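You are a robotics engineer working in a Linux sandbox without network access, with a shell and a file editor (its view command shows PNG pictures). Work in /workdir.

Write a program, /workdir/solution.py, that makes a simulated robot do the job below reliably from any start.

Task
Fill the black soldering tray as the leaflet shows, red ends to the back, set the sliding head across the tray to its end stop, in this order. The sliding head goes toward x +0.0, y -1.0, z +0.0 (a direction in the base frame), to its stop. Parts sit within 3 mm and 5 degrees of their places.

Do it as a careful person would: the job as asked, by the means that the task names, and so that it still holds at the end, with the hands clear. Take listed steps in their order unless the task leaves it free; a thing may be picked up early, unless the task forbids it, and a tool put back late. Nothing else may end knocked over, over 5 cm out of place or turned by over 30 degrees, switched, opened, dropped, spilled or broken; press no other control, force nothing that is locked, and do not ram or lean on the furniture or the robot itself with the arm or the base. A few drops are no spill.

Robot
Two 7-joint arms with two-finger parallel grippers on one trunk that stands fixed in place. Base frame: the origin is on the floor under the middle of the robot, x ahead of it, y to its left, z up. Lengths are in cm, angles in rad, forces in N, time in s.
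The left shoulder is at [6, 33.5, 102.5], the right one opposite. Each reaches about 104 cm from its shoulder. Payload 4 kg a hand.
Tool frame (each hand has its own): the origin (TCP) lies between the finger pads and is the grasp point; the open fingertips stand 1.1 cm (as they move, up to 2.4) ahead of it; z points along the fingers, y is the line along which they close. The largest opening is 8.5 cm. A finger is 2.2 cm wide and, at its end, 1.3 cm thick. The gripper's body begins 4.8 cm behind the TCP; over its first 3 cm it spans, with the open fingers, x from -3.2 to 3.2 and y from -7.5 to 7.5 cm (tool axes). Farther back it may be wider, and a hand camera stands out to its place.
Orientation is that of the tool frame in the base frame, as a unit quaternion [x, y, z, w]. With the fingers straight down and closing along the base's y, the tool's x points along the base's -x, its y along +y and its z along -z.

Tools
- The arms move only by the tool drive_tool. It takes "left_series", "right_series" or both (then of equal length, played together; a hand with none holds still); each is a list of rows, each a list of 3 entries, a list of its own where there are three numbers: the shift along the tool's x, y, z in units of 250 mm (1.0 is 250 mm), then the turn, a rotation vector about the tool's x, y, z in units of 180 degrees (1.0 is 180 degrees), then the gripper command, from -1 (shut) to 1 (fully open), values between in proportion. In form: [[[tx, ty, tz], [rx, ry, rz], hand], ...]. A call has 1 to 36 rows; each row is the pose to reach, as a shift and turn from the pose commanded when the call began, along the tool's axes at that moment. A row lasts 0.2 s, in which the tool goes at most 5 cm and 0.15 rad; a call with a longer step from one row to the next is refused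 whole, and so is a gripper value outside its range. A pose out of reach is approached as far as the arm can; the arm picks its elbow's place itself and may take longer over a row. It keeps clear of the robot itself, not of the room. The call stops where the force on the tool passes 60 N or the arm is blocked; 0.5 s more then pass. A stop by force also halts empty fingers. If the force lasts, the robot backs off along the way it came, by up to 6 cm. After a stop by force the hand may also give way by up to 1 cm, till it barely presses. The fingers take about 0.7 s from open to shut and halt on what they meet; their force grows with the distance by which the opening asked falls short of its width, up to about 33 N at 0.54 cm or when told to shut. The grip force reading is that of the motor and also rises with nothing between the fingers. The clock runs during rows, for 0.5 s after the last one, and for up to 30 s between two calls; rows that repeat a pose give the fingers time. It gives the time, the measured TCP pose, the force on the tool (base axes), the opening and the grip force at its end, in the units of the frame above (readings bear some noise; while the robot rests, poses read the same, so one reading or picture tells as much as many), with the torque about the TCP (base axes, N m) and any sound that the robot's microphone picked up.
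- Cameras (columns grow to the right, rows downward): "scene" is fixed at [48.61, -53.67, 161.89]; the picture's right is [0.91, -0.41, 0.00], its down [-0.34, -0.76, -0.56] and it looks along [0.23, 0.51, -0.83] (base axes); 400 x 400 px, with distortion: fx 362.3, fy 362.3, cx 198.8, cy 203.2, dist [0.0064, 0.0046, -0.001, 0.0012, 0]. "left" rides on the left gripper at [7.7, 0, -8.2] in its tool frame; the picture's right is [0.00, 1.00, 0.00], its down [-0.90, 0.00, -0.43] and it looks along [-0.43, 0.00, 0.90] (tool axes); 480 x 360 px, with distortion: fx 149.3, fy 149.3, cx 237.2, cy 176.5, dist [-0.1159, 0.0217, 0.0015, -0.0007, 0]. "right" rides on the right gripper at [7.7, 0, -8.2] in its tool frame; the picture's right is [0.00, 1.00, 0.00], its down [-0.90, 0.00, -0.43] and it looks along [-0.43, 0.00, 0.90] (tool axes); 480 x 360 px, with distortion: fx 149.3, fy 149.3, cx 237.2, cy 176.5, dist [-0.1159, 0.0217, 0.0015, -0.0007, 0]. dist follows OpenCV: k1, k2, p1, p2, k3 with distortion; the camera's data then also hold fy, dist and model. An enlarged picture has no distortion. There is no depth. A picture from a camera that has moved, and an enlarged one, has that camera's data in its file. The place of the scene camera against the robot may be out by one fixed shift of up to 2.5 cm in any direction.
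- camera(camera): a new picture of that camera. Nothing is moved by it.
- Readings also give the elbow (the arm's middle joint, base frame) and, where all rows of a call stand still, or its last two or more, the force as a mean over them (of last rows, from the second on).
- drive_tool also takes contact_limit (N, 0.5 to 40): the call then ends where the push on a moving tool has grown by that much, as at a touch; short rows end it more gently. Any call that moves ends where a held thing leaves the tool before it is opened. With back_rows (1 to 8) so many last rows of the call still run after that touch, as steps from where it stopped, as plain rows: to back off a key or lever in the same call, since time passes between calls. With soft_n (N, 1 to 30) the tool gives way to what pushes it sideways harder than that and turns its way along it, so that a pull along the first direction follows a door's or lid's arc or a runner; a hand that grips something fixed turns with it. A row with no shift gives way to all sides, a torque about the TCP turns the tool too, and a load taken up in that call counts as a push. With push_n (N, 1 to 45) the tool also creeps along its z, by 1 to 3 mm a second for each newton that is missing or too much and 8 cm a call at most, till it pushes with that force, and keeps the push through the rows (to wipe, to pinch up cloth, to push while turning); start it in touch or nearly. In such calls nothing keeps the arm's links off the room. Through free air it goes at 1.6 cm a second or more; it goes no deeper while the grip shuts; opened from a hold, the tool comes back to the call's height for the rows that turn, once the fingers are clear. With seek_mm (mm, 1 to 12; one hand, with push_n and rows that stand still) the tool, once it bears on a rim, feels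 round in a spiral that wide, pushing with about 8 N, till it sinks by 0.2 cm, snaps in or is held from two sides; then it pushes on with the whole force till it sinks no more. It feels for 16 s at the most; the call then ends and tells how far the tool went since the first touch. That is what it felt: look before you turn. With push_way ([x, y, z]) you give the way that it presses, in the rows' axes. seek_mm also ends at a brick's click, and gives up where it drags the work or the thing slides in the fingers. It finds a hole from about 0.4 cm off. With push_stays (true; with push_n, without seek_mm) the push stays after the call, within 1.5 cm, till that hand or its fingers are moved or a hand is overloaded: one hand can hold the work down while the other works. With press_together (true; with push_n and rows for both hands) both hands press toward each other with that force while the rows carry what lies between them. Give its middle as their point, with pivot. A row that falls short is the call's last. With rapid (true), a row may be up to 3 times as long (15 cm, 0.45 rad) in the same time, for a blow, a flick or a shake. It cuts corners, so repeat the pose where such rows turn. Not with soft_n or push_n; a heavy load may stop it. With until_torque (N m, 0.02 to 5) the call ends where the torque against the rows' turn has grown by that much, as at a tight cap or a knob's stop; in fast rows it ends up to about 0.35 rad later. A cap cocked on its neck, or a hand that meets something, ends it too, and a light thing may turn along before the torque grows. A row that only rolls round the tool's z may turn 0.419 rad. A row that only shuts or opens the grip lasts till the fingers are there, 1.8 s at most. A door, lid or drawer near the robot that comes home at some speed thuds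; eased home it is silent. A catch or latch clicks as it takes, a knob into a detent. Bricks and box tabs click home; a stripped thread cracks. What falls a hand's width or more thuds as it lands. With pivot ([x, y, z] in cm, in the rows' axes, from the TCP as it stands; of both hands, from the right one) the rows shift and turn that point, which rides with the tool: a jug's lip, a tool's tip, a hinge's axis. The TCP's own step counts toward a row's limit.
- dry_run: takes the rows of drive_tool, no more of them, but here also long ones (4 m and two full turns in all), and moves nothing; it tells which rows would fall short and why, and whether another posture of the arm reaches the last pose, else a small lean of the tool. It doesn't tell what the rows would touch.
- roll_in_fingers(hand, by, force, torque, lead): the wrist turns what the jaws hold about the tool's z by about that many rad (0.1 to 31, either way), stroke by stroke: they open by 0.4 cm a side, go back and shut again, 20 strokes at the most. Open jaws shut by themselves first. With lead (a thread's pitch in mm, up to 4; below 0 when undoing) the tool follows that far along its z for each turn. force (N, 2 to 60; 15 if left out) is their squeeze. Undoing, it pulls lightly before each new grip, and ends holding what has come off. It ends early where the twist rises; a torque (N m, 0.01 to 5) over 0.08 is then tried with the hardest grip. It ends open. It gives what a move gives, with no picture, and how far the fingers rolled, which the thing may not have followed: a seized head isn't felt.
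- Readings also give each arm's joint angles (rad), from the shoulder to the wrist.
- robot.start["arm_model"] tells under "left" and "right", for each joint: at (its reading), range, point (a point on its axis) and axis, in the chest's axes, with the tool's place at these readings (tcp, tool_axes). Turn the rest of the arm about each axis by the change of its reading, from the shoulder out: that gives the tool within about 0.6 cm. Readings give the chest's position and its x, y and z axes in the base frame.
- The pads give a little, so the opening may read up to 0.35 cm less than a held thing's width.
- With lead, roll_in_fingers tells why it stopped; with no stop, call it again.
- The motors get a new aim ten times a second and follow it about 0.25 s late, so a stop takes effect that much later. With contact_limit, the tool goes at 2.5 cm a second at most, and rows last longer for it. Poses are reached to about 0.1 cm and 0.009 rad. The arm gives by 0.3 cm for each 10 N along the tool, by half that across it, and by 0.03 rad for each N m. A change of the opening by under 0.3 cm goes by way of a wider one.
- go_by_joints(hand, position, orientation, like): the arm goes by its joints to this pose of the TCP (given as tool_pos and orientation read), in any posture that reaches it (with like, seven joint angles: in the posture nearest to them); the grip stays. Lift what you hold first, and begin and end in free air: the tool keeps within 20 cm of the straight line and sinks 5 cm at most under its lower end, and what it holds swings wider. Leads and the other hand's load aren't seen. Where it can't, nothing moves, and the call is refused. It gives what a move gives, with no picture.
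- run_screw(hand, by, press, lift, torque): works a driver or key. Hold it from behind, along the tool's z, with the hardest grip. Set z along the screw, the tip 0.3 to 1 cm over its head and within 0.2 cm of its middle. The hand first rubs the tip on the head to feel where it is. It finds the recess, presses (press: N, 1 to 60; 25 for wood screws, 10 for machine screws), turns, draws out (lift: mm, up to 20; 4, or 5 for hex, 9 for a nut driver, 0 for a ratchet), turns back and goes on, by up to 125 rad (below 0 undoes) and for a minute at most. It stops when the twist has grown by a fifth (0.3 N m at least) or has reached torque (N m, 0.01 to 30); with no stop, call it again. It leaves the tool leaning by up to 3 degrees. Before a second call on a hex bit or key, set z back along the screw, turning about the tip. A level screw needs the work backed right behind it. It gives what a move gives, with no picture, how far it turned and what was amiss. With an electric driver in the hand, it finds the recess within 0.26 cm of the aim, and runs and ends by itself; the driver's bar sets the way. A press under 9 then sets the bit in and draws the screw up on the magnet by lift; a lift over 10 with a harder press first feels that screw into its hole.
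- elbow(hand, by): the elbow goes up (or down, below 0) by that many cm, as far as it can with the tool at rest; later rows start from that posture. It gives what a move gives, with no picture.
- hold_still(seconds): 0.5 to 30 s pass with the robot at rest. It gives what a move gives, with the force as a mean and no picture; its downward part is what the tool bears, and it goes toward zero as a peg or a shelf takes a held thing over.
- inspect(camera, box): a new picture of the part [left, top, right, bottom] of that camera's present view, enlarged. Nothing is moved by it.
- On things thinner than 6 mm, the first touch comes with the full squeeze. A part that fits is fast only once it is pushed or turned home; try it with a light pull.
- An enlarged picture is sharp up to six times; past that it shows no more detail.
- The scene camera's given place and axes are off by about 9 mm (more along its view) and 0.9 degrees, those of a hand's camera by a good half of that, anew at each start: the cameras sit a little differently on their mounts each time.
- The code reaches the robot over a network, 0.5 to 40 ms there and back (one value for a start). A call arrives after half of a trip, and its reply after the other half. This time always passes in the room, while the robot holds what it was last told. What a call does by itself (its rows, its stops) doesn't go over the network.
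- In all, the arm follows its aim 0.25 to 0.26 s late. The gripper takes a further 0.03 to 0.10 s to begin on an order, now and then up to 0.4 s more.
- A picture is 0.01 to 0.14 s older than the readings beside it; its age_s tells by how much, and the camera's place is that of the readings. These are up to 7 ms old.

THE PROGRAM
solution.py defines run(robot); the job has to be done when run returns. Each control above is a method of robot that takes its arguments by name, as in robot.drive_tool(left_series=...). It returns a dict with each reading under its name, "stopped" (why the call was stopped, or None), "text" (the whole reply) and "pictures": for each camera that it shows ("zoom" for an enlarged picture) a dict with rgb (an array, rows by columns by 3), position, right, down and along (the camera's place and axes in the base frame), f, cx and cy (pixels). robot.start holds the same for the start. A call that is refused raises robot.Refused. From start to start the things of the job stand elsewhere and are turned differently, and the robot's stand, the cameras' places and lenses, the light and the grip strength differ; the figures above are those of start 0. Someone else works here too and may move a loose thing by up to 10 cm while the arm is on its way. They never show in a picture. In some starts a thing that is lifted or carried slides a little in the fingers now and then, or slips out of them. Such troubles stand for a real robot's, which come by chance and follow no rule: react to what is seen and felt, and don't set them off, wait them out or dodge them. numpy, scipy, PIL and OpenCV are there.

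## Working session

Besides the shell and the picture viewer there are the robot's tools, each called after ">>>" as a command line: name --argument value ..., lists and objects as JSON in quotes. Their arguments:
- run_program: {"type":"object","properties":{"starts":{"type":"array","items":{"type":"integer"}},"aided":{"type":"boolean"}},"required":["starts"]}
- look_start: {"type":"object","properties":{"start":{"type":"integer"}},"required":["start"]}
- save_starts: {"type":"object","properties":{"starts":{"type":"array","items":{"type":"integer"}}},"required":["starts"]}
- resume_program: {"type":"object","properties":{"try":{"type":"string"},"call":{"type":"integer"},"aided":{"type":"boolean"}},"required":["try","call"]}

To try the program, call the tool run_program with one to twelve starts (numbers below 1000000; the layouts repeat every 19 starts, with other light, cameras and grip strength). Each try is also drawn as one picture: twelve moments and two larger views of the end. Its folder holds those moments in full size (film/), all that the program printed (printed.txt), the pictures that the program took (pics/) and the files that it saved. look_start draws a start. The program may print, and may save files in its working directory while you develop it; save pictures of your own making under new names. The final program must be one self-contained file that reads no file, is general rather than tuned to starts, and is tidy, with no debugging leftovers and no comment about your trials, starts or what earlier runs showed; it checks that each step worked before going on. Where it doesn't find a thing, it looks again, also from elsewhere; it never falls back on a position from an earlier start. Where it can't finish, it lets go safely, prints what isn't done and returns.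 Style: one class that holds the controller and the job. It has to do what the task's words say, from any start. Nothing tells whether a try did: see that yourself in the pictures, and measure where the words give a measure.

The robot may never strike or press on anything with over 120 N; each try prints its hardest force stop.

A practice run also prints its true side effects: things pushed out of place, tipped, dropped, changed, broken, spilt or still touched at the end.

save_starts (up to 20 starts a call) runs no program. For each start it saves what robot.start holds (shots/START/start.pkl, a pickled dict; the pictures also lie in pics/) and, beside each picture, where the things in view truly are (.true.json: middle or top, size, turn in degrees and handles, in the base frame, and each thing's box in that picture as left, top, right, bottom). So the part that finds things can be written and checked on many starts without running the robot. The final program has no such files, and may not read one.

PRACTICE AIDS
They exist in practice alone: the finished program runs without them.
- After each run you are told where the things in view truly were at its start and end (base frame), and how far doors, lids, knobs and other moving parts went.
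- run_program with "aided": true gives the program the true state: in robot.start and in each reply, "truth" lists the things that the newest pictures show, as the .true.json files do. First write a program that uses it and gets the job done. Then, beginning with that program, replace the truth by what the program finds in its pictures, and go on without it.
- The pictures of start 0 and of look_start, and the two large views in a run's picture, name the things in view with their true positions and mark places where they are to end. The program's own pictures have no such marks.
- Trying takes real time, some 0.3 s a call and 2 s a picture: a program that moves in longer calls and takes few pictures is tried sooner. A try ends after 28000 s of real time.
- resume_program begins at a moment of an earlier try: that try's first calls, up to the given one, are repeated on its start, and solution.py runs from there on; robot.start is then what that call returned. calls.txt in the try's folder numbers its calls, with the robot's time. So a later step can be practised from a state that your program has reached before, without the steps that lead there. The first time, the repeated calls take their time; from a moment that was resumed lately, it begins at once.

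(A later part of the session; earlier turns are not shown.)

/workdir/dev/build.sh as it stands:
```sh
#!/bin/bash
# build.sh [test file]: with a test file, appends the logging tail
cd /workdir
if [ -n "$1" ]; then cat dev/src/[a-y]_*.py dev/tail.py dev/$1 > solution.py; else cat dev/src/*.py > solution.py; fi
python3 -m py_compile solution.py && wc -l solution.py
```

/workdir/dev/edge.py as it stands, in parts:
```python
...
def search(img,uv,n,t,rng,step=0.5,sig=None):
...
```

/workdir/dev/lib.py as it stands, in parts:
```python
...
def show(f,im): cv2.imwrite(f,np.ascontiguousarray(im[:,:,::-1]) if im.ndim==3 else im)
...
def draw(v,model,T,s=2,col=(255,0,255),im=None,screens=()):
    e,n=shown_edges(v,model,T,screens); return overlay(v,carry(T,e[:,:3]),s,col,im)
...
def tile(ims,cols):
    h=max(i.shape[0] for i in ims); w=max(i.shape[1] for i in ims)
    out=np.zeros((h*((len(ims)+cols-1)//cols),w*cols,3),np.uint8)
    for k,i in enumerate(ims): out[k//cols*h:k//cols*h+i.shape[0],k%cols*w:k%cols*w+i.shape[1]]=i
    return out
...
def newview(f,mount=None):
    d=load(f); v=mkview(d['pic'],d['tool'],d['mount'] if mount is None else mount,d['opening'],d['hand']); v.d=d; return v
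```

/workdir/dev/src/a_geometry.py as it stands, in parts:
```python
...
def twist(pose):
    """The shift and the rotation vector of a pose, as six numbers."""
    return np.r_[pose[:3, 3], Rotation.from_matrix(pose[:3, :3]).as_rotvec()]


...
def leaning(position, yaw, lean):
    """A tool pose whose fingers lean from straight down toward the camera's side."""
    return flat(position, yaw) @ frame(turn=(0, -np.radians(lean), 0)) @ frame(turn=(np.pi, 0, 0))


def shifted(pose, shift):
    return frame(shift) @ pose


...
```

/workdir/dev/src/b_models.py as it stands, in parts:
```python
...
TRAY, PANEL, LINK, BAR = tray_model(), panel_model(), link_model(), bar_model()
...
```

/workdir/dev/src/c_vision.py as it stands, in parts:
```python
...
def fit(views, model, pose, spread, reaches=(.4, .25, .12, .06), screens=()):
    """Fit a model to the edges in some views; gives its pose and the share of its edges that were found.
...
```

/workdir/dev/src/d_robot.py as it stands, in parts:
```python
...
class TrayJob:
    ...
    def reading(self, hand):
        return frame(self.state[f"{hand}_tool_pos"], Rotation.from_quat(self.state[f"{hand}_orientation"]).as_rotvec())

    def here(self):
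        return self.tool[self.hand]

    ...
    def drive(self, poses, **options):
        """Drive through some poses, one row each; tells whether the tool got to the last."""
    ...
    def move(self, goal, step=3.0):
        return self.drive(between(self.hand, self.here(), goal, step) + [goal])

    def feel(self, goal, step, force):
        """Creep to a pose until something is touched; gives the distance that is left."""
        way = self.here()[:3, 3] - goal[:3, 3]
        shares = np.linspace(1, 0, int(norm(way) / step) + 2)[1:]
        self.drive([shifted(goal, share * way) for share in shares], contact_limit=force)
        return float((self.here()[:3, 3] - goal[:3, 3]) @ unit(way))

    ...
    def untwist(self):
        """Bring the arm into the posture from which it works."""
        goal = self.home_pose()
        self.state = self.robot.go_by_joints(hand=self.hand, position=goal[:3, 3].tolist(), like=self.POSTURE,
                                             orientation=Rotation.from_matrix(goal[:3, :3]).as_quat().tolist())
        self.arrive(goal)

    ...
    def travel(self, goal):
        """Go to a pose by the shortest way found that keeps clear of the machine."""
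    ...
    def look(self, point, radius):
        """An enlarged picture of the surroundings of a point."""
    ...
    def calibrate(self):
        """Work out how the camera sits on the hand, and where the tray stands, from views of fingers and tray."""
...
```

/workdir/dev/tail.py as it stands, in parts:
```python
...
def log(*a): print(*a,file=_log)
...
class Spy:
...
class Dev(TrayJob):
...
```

View /workdir/runs/014_start1/film.png

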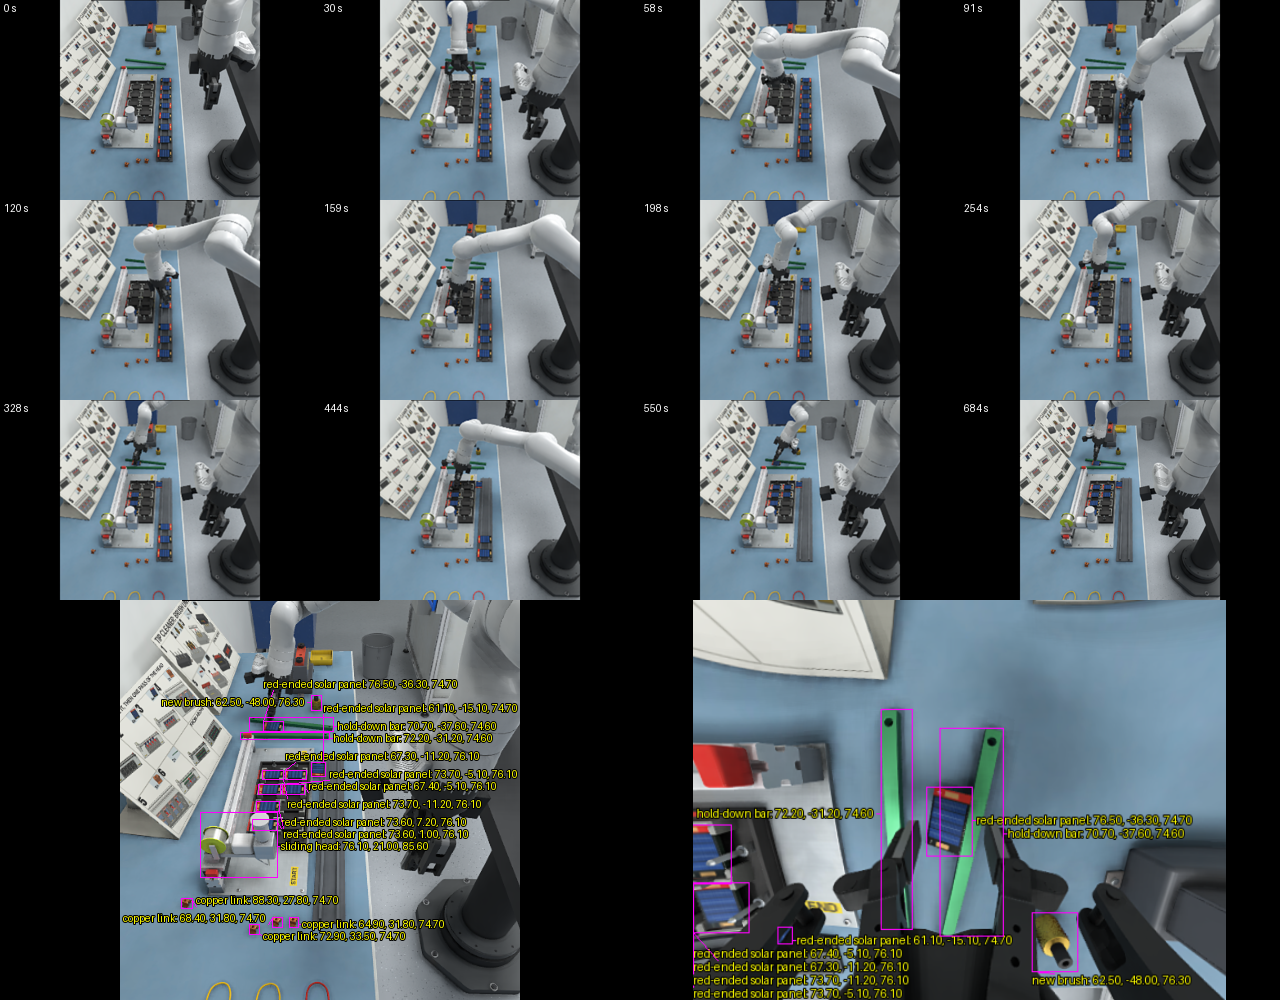

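```bash
cd /workdir; cat > dev/lg.sh <<'E'
#!/bin/bash
# lg.sh run-folder : notes only
grep -v '^# off' runs/$1/log.txt | grep -E '^#|truth|TEXT|REFUSED|NOT DONE|look' | cut -c1-${2:-150}
E
chmod +x dev/lg.sh; dev/lg.sh 014_start1 | grep -v 'local tray\|# loose' | sed -n '62,400p' | grep -v 'look_at_slot'
```

```text
# seated panel 0.918 [-0.082 -0.059 -0.13   0.    -0.002 -0.002]
# plan right panel [57.305 -4.692 75.478] cost 1.154 room 0.9 att [ -0.179 -14.998  -0.677] 3.6 4.8 [0.  0.  4.2]
  [83] look 25 sight right [57.3 -4.7 75.5] r=5.8
   truth panel [57.2, -4.5, 75.5] 179.0 0
# sight 0.945 True [-0.252  0.021  0.034 -0.     0.005 -0.002]
   truth panel [73.8, -5.1, 78.6] 180.0 0
# hold 0.873 [ 0.063 -0.005  0.018 -0.     0.012 -0.001] [0.109 0.005 1.825]
# insert panel left 0.006
   truth panel [73.7, -5.1, 76.1] -180.0 0
# seated panel 0.936 [ 0.01  -0.001 -0.132  0.002  0.003  0.001]
# plan right panel [ 57.211 -11.411  75.478] cost 0.657 room 0.9 att [ -0.72  -14.982  -2.751] 3.6 4.8 [0.  0.  4.2]
  [97] look 28 sight right [ 57.2 -11.4  75.5] r=5.8
   truth panel [57.1, -11.2, 75.5] 177.0 0
# sight 0.9 True [-0.011  0.109 -0.267  0.     0.006 -0.001]
   truth panel [73.5, -11.4, 78.4] 180.0 4
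# hold 0.573 [-0.189  0.017 -0.129 -0.    -0.021 -0.008] [-0.18  -0.017  1.899]
# insert panel left 0.623
   truth panel [73.7, -11.2, 78.4] -180.0 3
# hold 0.755 [ 0.009 -0.01  -0.119 -0.    -0.044 -0.001] [-0.199 -0.006  2.017]
   truth panel [73.7, -11.3, 78.6] -180.0 3
# hold 0.873 [-0.025 -0.006 -0.055 -0.     0.004  0.001] [-0.235 -0.001  2.066]
# insert panel left 0.518
   truth panel [73.6, -11.4, 78.4] -179.0 3
# hold 0.736 [ 0.117  0.03  -0.043  0.    -0.003  0.01 ] [-0.129 -0.03   2.132]
# insert panel left 0.477
   truth panel [73.6, -11.4, 78.3] 180.0 3
# hold 0.691 [-0.034 -0.046 -0.066  0.     0.012 -0.007] [-0.175  0.016  2.19 ]
# insert panel left 2.094
  [126] look 34 put_aside right [ 76.4 -37.   78.3] r=5.3
   truth panel [76.3, -37.0, 78.3] -180.0 2
# hold 0.827 [-0.038  0.013 -0.097 -0.     0.019  0.002] [-0.232  0.003  2.277]
# plan right panel [ 57.116 -18.13   75.478] cost 0.714 room 0.9 att [  0.145  15.    179.453] 3.6 4.8 [0.  0.  4.2]
  [133] look 35 sight right [ 57.1 -18.1  75.5] r=5.8
   truth panel [57.0, -17.9, 75.5] -1.0 0
# sight 1.0 True [ 0.034 -0.305 -0.136  0.     0.004 -0.001]
     TEXT stopped in row 19 (right hand): the held thing left the tool; the commanded pose is now the measured one
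# MISHAP a part slipped out of the fingers
  [140] look 36 survey right [ 56.5 -12.   73.9] r=16.7
# plan right panel [ 57.875 -16.695  75.478] cost 0.666 room 0.9 att [  9.323  11.753 141.577] 3.6 4.8 [0.  0.  4.2]
  [142] look 37 sight right [ 57.9 -16.7  75.5] r=5.8
   truth panel [57.8, -16.8, 75.5] -38.0 0
# sight 0.973 True [-0.133 -0.035 -0.188 -0.     0.007  0.005]
     TEXT stopped in row 20 (right hand): the held thing left the tool; the commanded pose is now the measured one
# MISHAP a part slipped out of the fingers
  [149] look 38 survey right [ 70.5 -10.1  73.9] r=16.7
# plan right panel [ 76.452 -37.067  74.098] cost 1.037 room 0.9 att [ -0.014 -15.     -0.054] 3.6 4.8 [0.  0.  4.2]
  [151] look 39 sight right [ 76.5 -37.1  74.1] r=5.8
   truth panel [76.5, -36.5, 74.8] 170.0 21
# sight 0.482 True [-0.037  0.506  0.533 -0.003  0.    -0.231]
# MISHAP a panel could not be gripped
  [157] look 40 survey right [ 70.5 -34.1  73.9] r=16.7
# plan right panel [ 76.663 -36.61   74.098] cost 1.687 room 0.9 att [-0.655 -4.96  -7.512] 3.6 4.8 [0.  0.  4.2]
  [159] look 41 sight right [ 76.7 -36.6  74.1] r=5.8
   truth panel [76.5, -36.5, 74.8] 169.0 21
# sight 0.355 False [-0.62   0.154 -0.01  -0.008  0.03  -0.082]
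# MISHAP a panel is not where it was
  [161] look 42 survey right [ 70.5 -34.1  73.9] r=16.7
# plan right panel [ 76.477 -36.606  74.098] cost 1.686 room 0.9 att [ -3.178 -24.799  -7.3  ] 3.6 4.8 [0.  0.  4.2]
  [163] look 43 sight right [ 76.5 -36.6  74.1] r=5.8
   truth panel [76.5, -36.5, 74.8] 169.0 21
# sight 0.618 True [-0.067  0.224  0.577 -0.001  0.001 -0.071]
# MISHAP a panel could not be gripped
  [169] look 44 survey right [ 70.5 -34.1  73.9] r=16.7
# plan right panel [ 76.612 -36.538  74.098] cost 2.017 room 0.9 att [ -0.001  -0.001 172.761] 3.6 4.8 [0.  0.  4.2]
  [172] look 45 sight right [ 76.6 -36.5  74.1] r=5.8
   truth panel [76.5, -36.4, 74.8] 169.0 20
# sight 0.291 False [ 0.34   0.119 -0.233 -0.01  -0.032 -0.075]
# MISHAP a panel is not where it was
  [175] look 46 survey right [ 70.5 -34.1  73.9] r=16.7
# plan right panel [ 76.78  -36.672  74.098] cost 2.69 room 0.9 att [ -5.047 -39.684  -7.246] 3.6 4.8 [0.  0.  4.2]
  [177] look 47 sight right [ 76.8 -36.7  74.1] r=5.8
   truth panel [76.5, -36.4, 74.8] 169.0 20
# sight 0.555 True [-0.167  0.282  0.624 -0.005  0.001 -0.065]
# MISHAP a panel could not be gripped
  [183] look 48 survey right [ 70.5 -34.1  73.9] r=16.7
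# plan right panel [ 76.738 -36.568  74.098] cost 3.019 room 0.9 att [ -2.047 -14.862 172.161] 3.6 4.8 [0.  0.  4.2]
  [186] look 49 sight right [ 76.7 -36.6  74.1] r=5.8
   truth panel [76.5, -36.4, 74.8] 169.0 20
# sight 0.345 False [ 0.181  0.854  0.136 -0.003  0.001  0.205]
# MISHAP a panel is not where it was
  [189] look 50 survey right [ 70.5 -34.1  73.9] r=16.7
# plan left panel [57.653 15.749 75.478] cost 3.022 room 0.9 att [  -0.052   20.001 -179.849] 3.6 4.8 [0.  0.  4.2]
  [193] look 51 sight left [57.7 15.7 75.5] r=5.8
   truth panel [57.4, 15.5, 75.5] 0.0 0
# sight 0.927 True [ 0.135  0.025 -0.322  0.     0.003 -0.002]
   truth panel [73.6, -11.5, 78.6] -180.0 0
# hold 0.873 [-0.055  0.004 -0.149  0.    -0.024  0.005] [-0.151 -0.004  2.043]
# insert panel left 0.034
   truth panel [73.7, -11.2, 76.1] -180.0 0
# seated panel 0.855 [ 0.008  0.058 -0.097 -0.    -0.001  0.001]
# plan left panel [57.731 22.418 75.478] cost 2.335 room 0.9 att [  0.328 -14.995   1.247] 3.6 4.8 [0.  0.  4.2]
  [208] look 54 sight left [57.7 22.4 75.5] r=5.8
   truth panel [57.4, 22.2, 75.5] -179.0 0
# sight 0.864 True [-0.27  -0.377 -0.067  0.001  0.003 -0.004]
   truth panel [67.3, -11.3, 78.5] 180.0 0
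# hold 0.927 [ 0.064  0.003 -0.063  0.    -0.004 -0.002] [ 0.092 -0.003  1.937]
# insert panel left 0.481
   truth panel [67.4, -11.4, 78.8] -180.0 1
# hold 0.936 [-0.008 -0.001 -0.028  0.     0.003 -0.003] [ 0.077 -0.003  1.961]
# insert panel left 0.013
   truth panel [67.3, -11.2, 76.1] -180.0 0
# seated panel 0.955 [-0.065  0.06  -0.104  0.002 -0.003  0.001]
# plan left panel [57.821 29.062 75.478] cost 1.731 room 0.9 att [ -0.19  -14.997  -0.722] 3.6 4.8 [0.  0.  4.2]
  [227] look 58 sight left [57.8 29.1 75.5] r=5.8
   truth panel [57.5, 28.9, 75.5] 179.0 0
# sight 0.873 True [-0.193 -0.053 -0.084 -0.     0.004 -0.007]
   truth panel [67.0, -5.4, 78.6] -180.0 0
# hold 0.955 [-0.12  -0.    -0.048  0.     0.001  0.003] [-0.064  0.     1.868]
   truth panel [67.5, -5.1, 78.7] -180.0 0
# hold 0.927 [-0.013 -0.003 -0.02  -0.     0.005  0.002] [-0.081  0.003  1.884]
# insert panel left 0.8
   truth panel [67.5, -4.8, 78.7] 179.0 3
# hold 0.964 [ 0.004  0.007 -0.114  0.    -0.058 -0.008] [-0.108 -0.004  1.995]
   truth panel [67.4, -5.1, 78.6] 179.0 1
# hold 0.973 [-0.011 -0.001 -0.035  0.     0.005 -0.001] [-0.126 -0.003  2.027]
# insert panel left -0.01
   truth panel [67.4, -5.1, 76.1] -180.0 0
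# seated panel 0.755 [ 0.009 -0.047 -0.128  0.002  0.006  0.004]
# plan right panel [ 76.854 -36.85   74.098] cost 4.708 room 0.9 att [  0.053 -49.999   0.061] 3.6 4.8 [0.  0.  4.2]
  [251] look 64 sight right [ 76.9 -36.8  74.1] r=5.8
   truth panel [76.5, -36.4, 74.8] 169.0 20
# sight 0.509 True [ 0.041  0.205  0.361 -0.002  0.003 -0.1  ]
# MISHAP a panel could not be gripped
  [257] look 65 survey right [ 70.5 -34.1  73.9] r=16.7
# plan right panel [ 76.553 -36.349  74.098] cost 4.852 room 0.9 att [ -5.308 -29.531 169.814] 3.6 4.8 [0.  0.  4.2]
  [260] look 66 sight right [ 76.6 -36.3  74.1] r=5.8
   truth panel [76.5, -36.4, 74.8] 169.0 20
# sight 0.3 False [ 0.822 -0.003 -0.079 -0.001 -0.006 -0.04 ]
# MISHAP a panel is not where it was
  [263] look 67 survey right [ 70.5 -34.1  73.9] r=16.7
# plan right panel [ 76.64  -36.345  74.098] cost 5.853 room 0.9 att [ -5.839 -44.621 172.546] 3.6 4.8 [0.  0.  4.2]
  [266] look 68 sight right [ 76.6 -36.3  74.1] r=5.8
   truth panel [76.5, -36.4, 74.8] 169.0 20
# sight 0.218 False [ 0.011  0.091  0.847 -0.002  0.006 -0.075]
# MISHAP a panel is not where it was
  [269] look 69 survey right [ 70.5 -34.1  73.9] r=16.7
# plan right panel [ 76.746 -36.42   74.098] cost 7.524 room 0.9 att [-0.693 -4.955 -7.951] 3.6 4.8 [0.  0.  4.2]
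  [271] look 70 sight right [ 76.7 -36.4  74.1] r=5.8
   truth panel [76.5, -36.4, 74.8] 169.0 20
# sight 0.336 False [-0.388  0.193 -0.068 -0.008  0.029 -0.077]
# MISHAP a panel is not where it was
  [273] look 71 survey right [ 70.5 -34.1  73.9] r=16.7
# plan right panel [ 76.743 -36.482  74.098] cost 7.526 room 0.9 att [ -3.416 -24.769  -7.851] 3.6 4.8 [0.  0.  4.2]
  [275] look 72 sight right [ 76.7 -36.5  74.1] r=5.8
   truth panel [76.5, -36.4, 74.8] 169.0 20
# sight 0.618 True [-0.185  0.159  0.328 -0.001  0.001 -0.063]
# MISHAP a panel could not be gripped
  [281] look 73 survey right [ 70.5 -34.1  73.9] r=16.7
# plan right panel [ 76.848 -36.592  74.098] cost 7.865 room 0.9 att [ -0.001  -0.003 173.352] 3.6 4.8 [0.  0.  4.2]
  [284] look 74 sight right [ 76.8 -36.6  74.1] r=5.8
   truth panel [76.5, -36.3, 74.7] 169.0 20
# sight 0.4 False [-0.165  0.454  0.284 -0.011  0.002  0.05 ]
# MISHAP a panel is not where it was
  [287] look 75 survey right [ 70.5 -34.1  73.9] r=16.7
# plan right panel [ 76.734 -36.359  74.098] cost 8.521 room 0.9 att [ -6.859 -39.413  -9.87 ] 3.6 4.8 [0.  0.  4.2]
  [289] look 76 sight right [ 76.7 -36.4  74.1] r=5.8
   truth panel [76.5, -36.3, 74.7] 169.0 20
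# sight 0.527 True [-0.241  0.129  0.518 -0.003  0.    -0.025]
# MISHAP a panel could not be gripped
  [295] look 77 survey right [ 70.5 -34.1  73.9] r=16.7
# plan right panel [ 76.612 -36.474  74.098] cost 8.858 room 0.9 att [ -2.392 -14.812 170.834] 3.6 4.8 [0.  0.  4.2]
  [298] look 78 sight right [ 76.6 -36.5  74.1] r=5.8
   truth panel [76.5, -36.3, 74.7] 169.0 20
# sight 0.291 False [ 0.71   0.122 -0.192 -0.009 -0.029 -0.043]
# MISHAP a panel is not where it was
  [301] look 79 survey right [ 70.5 -34.1  73.9] r=16.7
# plan right panel [ 76.694 -36.373  74.098] cost 9.855 room 0.9 att [ -4.643 -29.643 171.1  ] 3.6 4.8 [0.  0.  4.2]
  [304] look 80 sight right [ 76.7 -36.4  74.1] r=5.8
   truth panel [76.5, -36.3, 74.7] 169.0 20
# sight 0.264 False [ 0.677 -0.056  0.027 -0.008 -0.011 -0.056]
# MISHAP a panel is not where it was
  [306] look 81 survey right [ 70.5 -34.1  73.9] r=16.7
# plan right panel [ 76.844 -36.739  74.098] cost 6.87 room 0.9 att [ -0.058 -14.999  -0.223] 3.6 4.8 [0.  0.  4.2]
  [308] look 82 sight right [ 76.8 -36.7  74.1] r=5.8
   truth panel [76.5, -36.3, 74.7] 169.0 20
# sight 0.464 True [-0.419  0.451  0.536 -0.008  0.003 -0.22 ]
NOT DONE a panel would not go into its place
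```

```bash
cd /workdir; dev/lg.sh 014_start1 | grep -A2 'look_at_slot' | grep -v '^--' | paste - - - | awk '{$1=$1};1' | cut -c1-200
```

```text
[44] look 17 look_at_slot left [73.7 7.2 77.5] r=5.6 truth panel [73.6, 7.2, 78.6] 180.0 0 # local tray 0.871 [ 0.004 0.042 0.044 -0. 0. 0.005]
[49] look 18 look_at_slot left [73.7 7.2 75. ] r=5.6 truth panel [73.6, 7.2, 76.1] -180.0 0 # local tray 0.919 [ 0.035 0.05 0.036 -0. 0. 0.002]
[60] look 20 look_at_slot left [73.7 1. 77.5] r=5.6 truth panel [73.6, 1.0, 78.6] 180.0 0 # local tray 0.848 [ 0.054 0.094 0.053 0. -0. 0.003]
[65] look 21 look_at_slot left [73.7 1.2 77.6] r=5.6 truth panel [73.8, 1.2, 78.8] -180.0 1 # local tray 0.85 [-0.042 -0.004 -0.045 -0. -0. -0. ]
[70] look 22 look_at_slot left [73.6 1.1 77.5] r=5.6 truth panel [73.7, 1.1, 78.6] 180.0 0 # local tray 0.781 [-0.026 0.022 0.055 0. 0. 0.004]
[75] look 23 look_at_slot left [73.6 1.1 77.6] r=5.6 truth panel [73.5, 1.1, 78.7] -180.0 0 # local tray 0.856 [ 0.059 0.036 0.099 -0. -0. -0.001]
[80] look 24 look_at_slot left [73.6 1. 75. ] r=5.6 truth panel [73.6, 1.0, 76.1] 180.0 0 # local tray 0.908 [ 0.096 0.06 -0.074 -0. -0. 0.001]
[90] look 26 look_at_slot right [73.6 -5.2 77.5] r=5.6 truth panel [73.8, -5.1, 78.6] 180.0 0 # local tray 0.989 [-0.003 0.023 0.21 0. 0. -0.001]
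[95] look 27 look_at_slot right [73.6 -5.2 75. ] r=5.6 truth panel [73.7, -5.1, 76.1] -180.0 0 # local tray 1.0 [-0.037 -0.084 0.222 -0. 0. -0.001]
[104] look 29 look_at_slot right [ 73.6 -11.4 77.5] r=5.6 truth panel [73.5, -11.4, 78.4] 180.0 4 # local tray 1.0 [-0.051 0.115 0.012 -0. 0. 0.001]
[109] look 30 look_at_slot right [ 73.6 -11.2 77.5] r=5.6 truth panel [73.7, -11.2, 78.4] -180.0 3 # local tray 0.973 [-0.057 0.059 0.083 -0. -0. -0.001]
[111] look 31 look_at_slot right [ 73.6 -11.3 77.6] r=5.6 truth panel [73.7, -11.3, 78.6] -180.0 3 # local tray 0.988 [-0.043 0.044 0.102 -0. 0. -0.002]
[116] look 32 look_at_slot right [ 73.6 -11.3 77.6] r=5.6 truth panel [73.6, -11.4, 78.4] -179.0 3 # local tray 0.975 [ 0.026 0.096 0.043 -0. 0. -0.005]
[121] look 33 look_at_slot right [ 73.6 -11.3 77.6] r=5.6 truth panel [73.6, -11.4, 78.3] 180.0 3 # local tray 1.0 [-0.002 0.118 0.18 -0. 0. -0.003]
[201] look 52 look_at_slot left [ 73.6 -11.4 77.5] r=5.6 truth panel [73.6, -11.5, 78.6] -180.0 0 # local tray 0.906 [ 0.007 0.181 -0.137 0. 0. -0.001]
[206] look 53 look_at_slot left [ 73.6 -11.4 75. ] r=5.6 truth panel [73.7, -11.2, 76.1] -180.0 0 # local tray 0.941 [ 0.097 0.072 -0.102 0. 0. 0.002]
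[215] look 55 look_at_slot left [ 67.3 -11.4 77.5] r=5.6 truth panel [67.3, -11.3, 78.5] 180.0 0 # local tray 1.0 [ 0.035 0.032 0.142 -0. -0. 0.004]
[220] look 56 look_at_slot left [ 67.4 -11.3 77.7] r=5.6 truth panel [67.4, -11.4, 78.8] -180.0 1 # local tray 1.0 [ 0.014 0.19 -0.008 0. -0. 0.001]
[225] look 57 look_at_slot left [ 67.3 -11.4 75. ] r=5.6 truth panel [67.3, -11.2, 76.1] -180.0 0 # local tray 0.982 [ 0.044 0.092 0.114 -0. -0. 0.001]
[234] look 59 look_at_slot left [67.3 -5.2 77.5] r=5.6 truth panel [67.0, -5.4, 78.6] -180.0 0 # local tray 0.975 [ 0.246 0.296 0.066 0. -0. 0.003]
[236] look 60 look_at_slot left [67.6 -4.9 77.6] r=5.6 truth panel [67.5, -5.1, 78.7] -180.0 0 # local tray 1.0 [ 0.115 0.242 0.094 0. 0. -0.002]
[241] look 61 look_at_slot left [67.5 -4.9 77.6] r=5.6 truth panel [67.5, -4.8, 78.7] 179.0 3 # local tray 1.0 [ 0.016 -0.003 -0.03 0. 0. -0. ]
[243] look 62 look_at_slot left [67.4 -5.1 77.5] r=5.6 truth panel [67.4, -5.1, 78.6] 179.0 1 # local tray 0.971 [-0.008 0.019 0.102 -0. -0. 0.005]
[248] look 63 look_at_slot left [67.3 -5.2 75. ] r=5.6 truth panel [67.4, -5.1, 76.1] -180.0 0 # local tray 1.0 [ 0.07 0.046 0.056 -0. -0. -0.001]
```

```bash
cd /workdir; cat > /tmp/w/a.py <<'E'
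exec(open('/workdir/dev/lib.py').read())
ims=[]
for k in (20,24,29,52):
    v=newview(f'runs/014_start1/v{k:03d}.pkl'); print(k,v.rgb.shape,v.focus)
    tray=v.d['tray']; scr=[]
    if v.d['hold']: P=v.tool@v.d['hold'][1]; scr=[(P,PANEL.bounds[None])]
    T,q=fit([v],TRAY,tray,(.3,.3,.2,.0005,.0005,.02),(.25,.15,.1,.06),scr)
    im=draw(v,TRAY,T,1,screens=scr)
    if v.d['hold']:
        P,q=fit([v],PANEL,P,(.3,.1,.05,.003,.02,.02),(.15,.1,.06)); im=draw(v,PANEL,P,1,(0,255,0),im)
    ims.append(im)
show('/tmp/w/o.png',tile(ims,2))
E
python3 /tmp/w/a.py
```

```text
20 (358, 480, 3) 416.2
24 (358, 480, 3) 536.6
29 (358, 480, 3) 402.4
52 (358, 480, 3) 419.4
```

View /tmp/w/o.png

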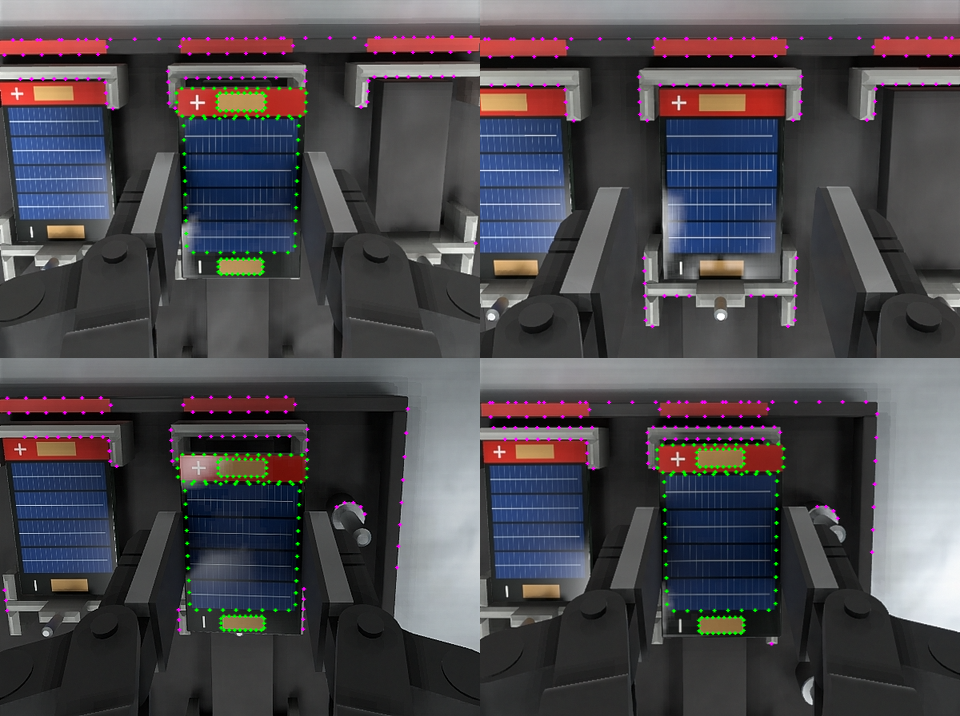

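```bash
cd /workdir; cat > /tmp/w/b.py <<'E'
exec(open('/workdir/dev/lib.py').read())
import re
L=open(sys.argv[1]+'/log.txt').read().split('\n')
last=None; A=[];B=[]
for i,l in enumerate(L):
    m=re.search(r'p=\[(.*?)\]',l)
    if m: last=np.array([float(x) for x in m.group(1).split(',')]); ln=l
    m=re.search(r'look (\d+) (look_at_slot|calibrate)',l)
    if m:
        v=newview(f'{sys.argv[1]}/v{int(m.group(1)):03d}.pkl')
        if m.group(2)=='calibrate': continue
        loc=[x for x in L[i:i+4] if 'local tray' in x][0]
        o=np.array([float(x) for x in re.search(r'\[(.*)\]',loc).group(1).split()])
        a=last-v.tool[:3,3]; print(m.group(1),v.hand[0],'read-dr',a.round(2),'true-dr',-o[:3].round(2),'true-read',(-o[:3]-a).round(2),re.search(r'n=\d+',ln).group(0)); A.append(a);B.append(-o[:3])
A=np.array(A);B=np.array(B)
print(A.std(0),B.std(0),(A-B).std(0),[np.corrcoef(A[:,k],B[:,k])[0,1] for k in range(3)])
E
python3 /tmp/w/b.py runs/014_start1; grep -n '\[22[6-9]\]\|\[23[0-9]\]\|\[24[0-5]\]' -A1 runs/014_start1/log.txt | cut -c1-170 | grep -v '^--'
```

```text
17 l read-dr [ 0.04  0.01 -0.01] true-dr [-0.   -0.04 -0.04] true-read [-0.04 -0.05 -0.04] n=3
18 l read-dr [-0.09  0.06 -0.02] true-dr [-0.04 -0.05 -0.04] true-read [ 0.06 -0.11 -0.02] n=5
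20 l read-dr [0.03 0.03 0.06] true-dr [-0.05 -0.09 -0.05] true-read [-0.08 -0.12 -0.12] n=3
21 l read-dr [0.02 0.04 0.05] true-dr [0.04 0.   0.04] true-read [ 0.03 -0.04 -0.  ] n=2
22 l read-dr [-0.03  0.05  0.06] true-dr [ 0.03 -0.02 -0.06] true-read [ 0.06 -0.07 -0.11] n=2
23 l read-dr [-0.08  0.08 -0.02] true-dr [-0.06 -0.04 -0.1 ] true-read [ 0.02 -0.12 -0.08] n=2
24 l read-dr [-0.06 -0.03  0.14] true-dr [-0.1  -0.06  0.07] true-read [-0.03 -0.03 -0.06] n=5
26 r read-dr [ 0.06  0.   -0.01] true-dr [ 0.   -0.02 -0.21] true-read [-0.05 -0.03 -0.2 ] n=3
27 r read-dr [ 0.08  0.11 -0.12] true-dr [ 0.04  0.08 -0.22] true-read [-0.04 -0.02 -0.1 ] n=5
29 r read-dr [ 0.11 -0.17  0.04] true-dr [ 0.05 -0.12 -0.01] true-read [-0.06  0.05 -0.05] n=3
30 r read-dr [ 0.    0.08 -0.04] true-dr [ 0.06 -0.06 -0.08] true-read [ 0.05 -0.14 -0.04] n=2
31 r read-dr [ 0.01 -0.1  -0.01] true-dr [ 0.04 -0.04 -0.1 ] true-read [ 0.03  0.06 -0.1 ] n=2
32 r read-dr [ 0.02 -0.03  0.01] true-dr [-0.03 -0.1  -0.04] true-read [-0.05 -0.07 -0.05] n=2
33 r read-dr [ 0.02 -0.    0.03] true-dr [ 0.   -0.12 -0.18] true-read [-0.02 -0.11 -0.21] n=2
52 l read-dr [-0.08 -0.23  0.27] true-dr [-0.01 -0.18  0.14] true-read [ 0.08  0.05 -0.13] n=3
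53 l read-dr [-0.12 -0.03  0.2 ] true-dr [-0.1  -0.07  0.1 ] true-read [ 0.03 -0.04 -0.09] n=5
55 l read-dr [-0.13 -0.01  0.02] true-dr [-0.04 -0.03 -0.14] true-read [ 0.1  -0.02 -0.17] n=3
56 l read-dr [0.06 0.   0.03] true-dr [-0.01 -0.19  0.01] true-read [-0.07 -0.19 -0.03] n=2
57 l read-dr [-0.05 -0.13 -0.05] true-dr [-0.04 -0.09 -0.11] true-read [ 0.01  0.03 -0.06] n=5
59 l read-dr [-0.08 -0.13  0.06] true-dr [-0.25 -0.3  -0.07] true-read [-0.16 -0.17 -0.13] n=3
60 l read-dr [-0.09 -0.18 -0.04] true-dr [-0.12 -0.24 -0.09] true-read [-0.02 -0.06 -0.05] n=2
61 l read-dr [0.05 0.02 0.07] true-dr [-0.02  0.    0.03] true-read [-0.06 -0.01 -0.04] n=2
62 l read-dr [ 0.11  0.06 -0.07] true-dr [ 0.01 -0.02 -0.1 ] true-read [-0.1  -0.07 -0.03] n=2
63 l read-dr [-0.08  0.16 -0.01] true-dr [-0.07 -0.05 -0.06] true-read [ 0.01 -0.21 -0.04] n=5
[0.072 0.095 0.082] [0.066 0.081 0.089] [0.062 0.073 0.054] [np.float64(0.5992842066557162), np.float64(0.6725592147491432), np.float64(0.8004104422447738)]
544:  [226] t=490.8 drive l n=17 p=[57.16, 28.98, 81.38] F=[0.2, 0.7, -0.4] w=4.82 g=0.0 q=[0.2, 0.6, 0.2, 1.9, -0.2, 0.4, 0.1]  
545-# off [-0.177  0.09   0.025  0.006  0.003 -0.006] 8
546:  [227] look 58 sight left [57.8 29.1 75.5] r=5.8
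547-   truth panel [57.5, 28.9, 75.5] 179.0 0
549:  [228] t=492.0 drive l n=2 p=[57.09, 28.89, 81.25] F=[-0.5, 0.6, 0.1] w=4.82 g=0.0 q=[0.2, 0.6, 0.2, 1.9, -0.2, 0.4, 0.1]  
550-# off [-0.107  0.131  0.178  0.003  0.003 -0.005] 9
551:  [229] t=495.9 drive l n=17 p=[56.91, 29.07, 77.26] F=[0.4, 0.1, -1.1] w=4.82 g=0.2 q=[0.2, 0.7, 0.1, 1.9, -0.2, 0.3, 0.1] {'contact_limit': 4} 
552-# off [-0.229 -0.046 -0.072  0.003  0.001 -0.003] 10
553:  [230] t=497.4 drive l n=1 p=[56.9, 29.07, 77.26] F=[-1.5, -0.2, -0.6] w=3.6 g=30.6 q=[0.2, 0.7, 0.1, 1.9, -0.2, 0.3, 0.1]  
554-# off [-0.216 -0.041 -0.068  0.003  0.001 -0.002] 10
555:  [231] t=499.1 drive l n=6 p=[57.16, 29.07, 81.55] F=[0.2, 0.4, 0.1] w=3.6 g=30.5 q=[0.2, 0.6, 0.2, 1.9, -0.2, 0.4, 0.1]  
556-# off [ 0.035 -0.05  -0.094  0.003  0.001 -0.003] 10
557:  [232] t=502.3 drive l n=13 p=[66.74, -5.37, 81.87] F=[1.2, 0.1, 0.2] w=3.6 g=30.6 q=[0.8, 1.0, 0.4, 0.9, -0.2, 1.0, -0.5]  
558-# off [-0.067  0.212  0.098 -0.002 -0.001  0.003] 10
559:  [233] t=503.4 drive l n=3 p=[66.69, -5.3, 80.35] F=[-0.2, 0.2, 0.0] w=3.6 g=30.5 q=[0.8, 1.1, 0.4, 1.0, -0.2, 0.9, -0.5]  
560-# off [-0.069  0.142 -0.089 -0.003 -0.003  0.007] 10
561:  [234] look 59 look_at_slot left [67.3 -5.2 77.5] r=5.6
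562-   truth panel [67.0, -5.4, 78.6] -180.0 0
565:  [235] t=504.4 drive l n=2 p=[67.05, -5.07, 80.35] F=[0.9, -0.1, -0.6] w=3.6 g=30.7 q=[0.8, 1.1, 0.4, 0.9, -0.2, 0.9, -0.5]  
566-# off [-0.113  0.197  0.017 -0.001 -0.002 -0.005] 10
567:  [236] look 60 look_at_slot left [67.6 -4.9 77.6] r=5.6
568-   truth panel [67.5, -5.1, 78.7] -180.0 0
571:  [237] t=505.5 drive l n=2 p=[66.93, -5.11, 80.38] F=[-0.1, 0.2, -0.1] w=3.6 g=30.3 q=[0.8, 1.1, 0.4, 1.0, -0.2, 0.9, -0.5]  
572-# off [-0.093  0.207  0.038 -0.001  0.002 -0.002] 10
573:  [238] t=510.7 drive l n=26 p=[66.9, -5.06, 78.64] F=[-0.5, 0.4, 0.6] w=3.6 g=30.5 q=[0.8, 1.1, 0.4, 1.0, -0.2, 0.9, -0.5] {'contact_limit': 5} stopped in row 23 (le
574-# off [ 0.104  0.158 -0.799 -0.     0.002 -0.004] 1
576:  [239] t=512.0 drive l n=4 p=[67.03, -4.9, 81.03] F=[-0.2, 0.2, -0.7] w=3.6 g=30.2 q=[0.8, 1.1, 0.4, 1.0, -0.2, 0.9, -0.5]  
577-# off [ 0.096 -0.161  0.14  -0.    -0.     0.002] 2
578:  [240] t=513.0 drive l n=2 p=[67.08, -4.88, 80.55] F=[0.4, -0.2, -0.3] w=3.6 g=30.2 q=[0.8, 1.1, 0.4, 1.0, -0.2, 0.9, -0.5]  
579-# off [ 0.094 -0.024 -0.087 -0.001  0.002 -0.002] 3
580:  [241] look 61 look_at_slot left [67.5 -4.9 77.6] r=5.6
581-   truth panel [67.5, -4.8, 78.7] 179.0 3
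584:  [242] t=514.2 drive l n=2 p=[67.17, -5.09, 80.36] F=[-0.7, -0.5, -0.4] w=3.6 g=30.4 q=[0.7, 1.1, 0.3, 0.9, -0.2, 1.1, -0.5]  
585-# off [ 0.12  -0.073  0.12  -0.003 -0.007  0.007] 4
586:  [243] look 62 look_at_slot left [67.4 -5.1 77.5] r=5.6
587-   truth panel [67.4, -5.1, 78.6] 179.0 1
590:  [244] t=515.3 drive l n=2 p=[66.93, -5.03, 80.73] F=[0.2, -0.7, -1.0] w=3.6 g=30.6 q=[0.7, 1.1, 0.3, 0.9, -0.2, 1.0, -0.5]  
591-# off [-0.066 -0.132 -0.129 -0.003 -0.002  0.004] 5
592:  [245] t=521.2 drive l n=27 p=[66.93, -5.24, 77.96] F=[-0.1, 0.5, 1.5] w=3.6 g=30.7 q=[0.7, 1.1, 0.3, 0.9, -0.2, 1.0, -0.5] {'contact_limit': 5} 
593-# off [-0.104  0.078  0.037 -0.003 -0.002  0.004] 6
```

```bash
cd /workdir; cat > dev/t_prec.py <<'E'
def run(robot):
    j=Dev(Spy(robot))
    j.hand='left'; j.untwist(); j.calibrate()
    base=j.tray@leaning((-3.5,0,5.5),0,15)
    j.travel(base)
    def arrive(aim):
        j.tool['left']=aim; return True
    j.arrive=arrive
    base=j.here(); R=[]
    def meas(tag):
        v=j.look(j.tray[:3,3],9)
        T,q=fit([v],TRAY,j.tray,(.3,.3,.3,.0005,.0005,.02),(.25,.15,.1,.06))
        T6,q=fit([v],TRAY,T,(.3,.3,.3,.03,.03,.02),(.1,.06))
        log('M',tag,'true-cmd',-(T[:3,3]-j.tray[:3,3]),'rot',twist(inv(j.tray)@T6)[3:],'read-cmd',j.reading('left')[:3,3]-j.here()[:3,3],round(q,2))
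    meas('start'); meas('again')
    for k in range(3): j.drive([j.here()]); meas('zero')
    j.state=j.robot.hold_still(seconds=3); meas('hold3')
    for d in ((.1,0,0),(.1,0,0),(-.1,0,0),(-.1,0,0),(0,.1,0),(0,.1,0),(0,-.1,0),(0,-.1,0),(0,0,-.3),(0,0,-.3),(0,0,.3),(0,0,.3),(.4,0,0),(-.4,0,0),(0,.4,0),(0,-.4,0)):
        j.move(shifted(j.here(),d)); meas(f'move{d}')
    for k in range(3):
        j.move(shifted(j.here(),(0,0,2.5)),1.0); meas('up')
        j.feel(shifted(j.here(),(0,0,-2.5)),.1,5); meas('feel down')
    for k in range(2):
        j.move(shifted(j.here(),(0,0,2.5)),1.0); meas('up')
        j.move(shifted(j.here(),(0,0,-2.5)),1.0); meas('down')
        j.drive([j.here()]*5); meas('still5')
    for d in ((-10,10,5),(-10,-10,5),(0,8,3),(0,-8,3)):
        j.move(shifted(base,d)); j.move(base); meas(f'from{d}')
        j.state=j.robot.hold_still(seconds=1); meas('hold1')
    for y in (-9,-6,-3,3,6,9):
        j.move(shifted(base,(0,y,0)))
        v=j.look(j.tray[:3,3]+(0,y,0),9)
        T,q=fit([v],TRAY,j.tray,(.3,.3,.3,.0005,.0005,.02),(.25,.15,.1,.06))
        log('M y',y,'true-cmd',-(T[:3,3]-j.tray[:3,3]),'read-cmd',j.reading('left')[:3,3]-j.here()[:3,3],round(q,2))
E
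dev/build.sh t_prec.py
```

```text
1028 solution.py
```

>>> run_program --starts '[1]' --aided true

```text
start 1: the program ran to its end; ended at 125 s after 112 calls; force stops 0; side effects: st head is still touched; picture: runs/015_start1/film.png
truly, at the start (base frame, cm): red-ended solar panel middle [57.5, 29.0, 75.5], turned 179.0 degrees; red-ended solar panel middle [57.5, 22.3, 75.5], turned -179.0 degrees; red-ended solar panel middle [57.4, 15.6, 75.5], turned 0.0 degrees; red-ended solar panel middle [57.3, 8.9, 75.5], turned 178.0 degrees; red-ended solar panel middle [57.3, 2.2, 75.5], turned -2.0 degrees; red-ended solar panel middle [57.2, -4.5, 75.5], turned 179.0 degrees; red-ended solar panel middle [57.1, -11.2, 75.5], turned 177.0 degrees; red-ended solar panel middle [57.0, -17.9, 75.5], turned -1.0 degrees; copper link middle [64.9, 31.8, 74.7], turned -13.0 degrees; copper link middle [68.4, 31.8, 74.7], turned -23.0 degrees; copper link middle [72.9, 33.5, 74.7], turned -14.0 degrees; copper link middle [88.3, 27.8, 74.7], turned -17.0 degrees; hold-down bar middle [72.2, -31.2, 74.6], turned -2.0 degrees; hold-down bar middle [70.7, -37.6, 74.6], turned -11.0 degrees; sliding head middle [76.1, 21.0, 85.6], slid to 0.0 (shut 0.0, open 41.0); long panel board middle [57.3, 5.6, 74.7], turned -91.0 degrees
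truly, at the end (base frame, cm): red-ended solar panel middle [57.5, 29.0, 75.5], turned 179.0 degrees; red-ended solar panel middle [57.5, 22.3, 75.5], turned -179.0 degrees; red-ended solar panel middle [57.4, 15.6, 75.5], turned 0.0 degrees; red-ended solar panel middle [57.3, 8.9, 75.5], turned 178.0 degrees; red-ended solar panel middle [57.3, 2.2, 75.5], turned -2.0 degrees; red-ended solar panel middle [57.2, -4.5, 75.5], turned 179.0 degrees; red-ended solar panel middle [57.1, -11.2, 75.5], turned 177.0 degrees; red-ended solar panel middle [57.0, -17.9, 75.5], turned -1.0 degrees; copper link middle [64.9, 31.8, 74.7], turned -13.0 degrees; copper link middle [68.4, 31.8, 74.7], turned -23.0 degrees; copper link middle [72.9, 33.5, 74.7], turned -14.0 degrees; copper link middle [88.3, 27.8, 74.7], turned -17.0 degrees; hold-down bar middle [72.2, -31.2, 74.6], turned -2.0 degrees; hold-down bar middle [70.7, -37.6, 74.6], turned -11.0 degrees; sliding head middle [76.1, 21.0, 85.6], slid to -0.0 (shut 0.0, open 41.0); long panel board middle [57.3, 5.6, 74.7], turned -91.0 degrees
truly, parts that move: sliding head slides from 0 (shut) to 410 (open) mm: 0 at the start, 0 to 0 on the way, -0 at the end
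```

```bash
cd /workdir; grep '^M' runs/015_start1/log.txt
```

```text
M start true-cmd [-0.007  0.038  0.086] rot [-0.003 -0.001  0.006] read-cmd [-0.036  0.137 -0.027] 1.0
M again true-cmd [-0.01   0.036  0.095] rot [-0.003 -0.001  0.006] read-cmd [-0.036  0.137 -0.027] 1.0
M zero true-cmd [-0.001  0.029  0.127] rot [-0.002 -0.001  0.006] read-cmd [-0.036  0.127  0.013] 1.0
M zero true-cmd [-0.002  0.031  0.116] rot [-0.002 -0.001  0.006] read-cmd [-0.036  0.137  0.003] 1.0
M zero true-cmd [-0.004  0.031  0.116] rot [-0.002 -0.001  0.006] read-cmd [-0.036  0.137  0.003] 1.0
M hold3 true-cmd [-0.004  0.031  0.117] rot [-0.002 -0.001  0.006] read-cmd [-0.036  0.137  0.003] 1.0
M move(0.1, 0, 0) true-cmd [ 0.002 -0.067  0.11 ] rot [-0.002 -0.001  0.006] read-cmd [ 0.014 -0.043  0.053] 1.0
M move(0.1, 0, 0) true-cmd [-0.011  0.044 -0.01 ] rot [-0.002 -0.     0.006] read-cmd [ 0.004  0.017 -0.087] 0.99
M move(-0.1, 0, 0) true-cmd [-0.008  0.032  0.021] rot [-0.002 -0.001  0.006] read-cmd [-0.066  0.157  0.083] 1.0
M move(-0.1, 0, 0) true-cmd [-0.012  0.047 -0.008] rot [-0.003 -0.001  0.006] read-cmd [-0.036  0.217 -0.027] 1.0
M move(0, 0.1, 0) true-cmd [-0.012  0.067 -0.016] rot [-0.002 -0.001  0.006] read-cmd [-0.086  0.047 -0.107] 1.0
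M move(0, 0.1, 0) true-cmd [ 0.086 -0.029 -0.126] rot [-0.004 -0.     0.005] read-cmd [-0.026  0.007 -0.187] 1.0
M move(0, -0.1, 0) true-cmd [-0.013  0.055 -0.094] rot [-0.002 -0.001  0.006] read-cmd [-0.086  0.017 -0.277] 0.99
M move(0, -0.1, 0) true-cmd [-0.009  0.064 -0.087] rot [-0.003 -0.001  0.005] read-cmd [-0.056  0.097 -0.177] 0.99
M move(0, 0, -0.3) true-cmd [0.101 0.083 0.004] rot [-0.003 -0.001  0.005] read-cmd [ 0.034  0.217 -0.037] 1.0
M move(0, 0, -0.3) true-cmd [ 0.111  0.057 -0.016] rot [-0.003  0.     0.006] read-cmd [ 0.024  0.117 -0.087] 0.99
M move(0, 0, 0.3) true-cmd [ 0.066 -0.022 -0.045] rot [-0.003 -0.     0.006] read-cmd [ 0.024  0.137 -0.087] 0.99
M move(0, 0, 0.3) true-cmd [ 0.076  0.077 -0.04 ] rot [-0.003 -0.001  0.005] read-cmd [ 0.114  0.057 -0.137] 1.0
M move(0.4, 0, 0) true-cmd [ 0.089  0.05  -0.034] rot [-0.003 -0.001  0.006] read-cmd [ 0.084  0.087 -0.157] 0.99
M move(-0.4, 0, 0) true-cmd [ 0.009 -0.05  -0.078] rot [-0.003 -0.001  0.006] read-cmd [-0.086  0.007 -0.157] 0.99
M move(0, 0.4, 0) true-cmd [-0.02   0.048 -0.121] rot [-0.002 -0.     0.006] read-cmd [-0.076 -0.043 -0.167] 1.0
M move(0, -0.4, 0) true-cmd [ 0.001  0.105 -0.092] rot [-0.002 -0.001  0.005] read-cmd [-0.136  0.077 -0.167] 1.0
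M up true-cmd [ 0.023  0.056 -0.042] rot [-0.003 -0.001  0.006] read-cmd [-0.056 -0.003 -0.147] 0.99
M feel down true-cmd [-0.08  -0.033  0.017] rot [-0.002 -0.001  0.006] read-cmd [-0.106  0.047 -0.037] 1.0
M up true-cmd [ 0.048  0.057 -0.027] rot [-0.002 -0.001  0.005] read-cmd [ 0.044  0.117 -0.057] 0.97
M feel down true-cmd [-0.008 -0.063 -0.133] rot [-0.003 -0.001  0.005] read-cmd [ 0.024 -0.133 -0.237] 1.0
M up true-cmd [ 0.246  0.026 -0.037] rot [-0.002 -0.001  0.006] read-cmd [ 0.294  0.097 -0.257] 0.98
M feel down true-cmd [ 0.05  -0.01   0.029] rot [-0.003 -0.001  0.006] read-cmd [0.044 0.017 0.003] 1.0
M up true-cmd [ 0.125  0.058 -0.001] rot [-0.002 -0.001  0.006] read-cmd [0.034 0.077 0.023] 0.99
M down true-cmd [ 0.058 -0.03   0.017] rot [-0.003 -0.001  0.006] read-cmd [ 0.114 -0.003 -0.037] 0.98
M still5 true-cmd [ 0.069 -0.042  0.045] rot [-0.003 -0.001  0.005] read-cmd [ 0.124 -0.013 -0.007] 1.0
M up true-cmd [-0.038 -0.115 -0.048] rot [-0.003 -0.002  0.006] read-cmd [ 0.054 -0.073 -0.197] 0.99
M down true-cmd [-0.055 -0.063 -0.051] rot [-0.003 -0.001  0.005] read-cmd [-0.026 -0.083 -0.067] 1.0
M still5 true-cmd [-0.044 -0.067 -0.019] rot [-0.002 -0.001  0.006] read-cmd [-0.016 -0.083 -0.037] 1.0
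M from(-10, 10, 5) true-cmd [ 0.234 -0.003  0.24 ] rot [-0.003 -0.002  0.006] read-cmd [ 0.174 -0.013  0.103] 1.0
M hold1 true-cmd [0.233 0.02  0.27 ] rot [-0.003 -0.     0.006] read-cmd [0.164 0.007 0.113] 0.98
M from(-10, -10, 5) true-cmd [-0.095 -0.217  0.007] rot [-0.008  0.012  0.004] read-cmd [ 4.404  4.947 -2.097] 0.17
M hold1 true-cmd [-0.104 -0.237  0.03 ] rot [0.004 0.007 0.009] read-cmd [ 4.394  4.927 -2.077] 0.17
M from(0, 8, 3) true-cmd [-0.1   -0.124 -0.117] rot [0.009 0.01  0.011] read-cmd [ 4.394  4.897 -2.497] 0.18
M hold1 true-cmd [-0.054 -0.177 -0.146] rot [0.007 0.01  0.01 ] read-cmd [ 4.394  4.917 -2.467] 0.15
M from(0, -8, 3) true-cmd [ 0.074  0.107 -0.229] rot [ 0.001 -0.02  -0.034] read-cmd [ 4.594  5.107 -1.887] 0.06
M hold1 true-cmd [-0.141  0.162 -0.19 ] rot [ 0.002 -0.002  0.007] read-cmd [ 4.594  5.097 -1.877] 0.15
M y -9 true-cmd [0.087 0.036 0.506] read-cmd [ 4.604  4.847 -2.137] 0.15
M y -6 true-cmd [-0.032 -0.067 -0.359] read-cmd [ 4.624  4.837 -2.057] 0.13
M y -3 true-cmd [-0.199 -0.036  0.394] read-cmd [ 4.714  4.797 -2.157] 0.09
M y 3 true-cmd [0.012 0.07  0.347] read-cmd [ 4.754  4.837 -2.257] 0.17
M y 6 true-cmd [-0.091 -0.224 -0.158] read-cmd [ 4.784  4.827 -2.287] 0.09
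M y 9 true-cmd [-0. -0. -0.] read-cmd [ 4.734  4.277 -2.317] 0.0
```

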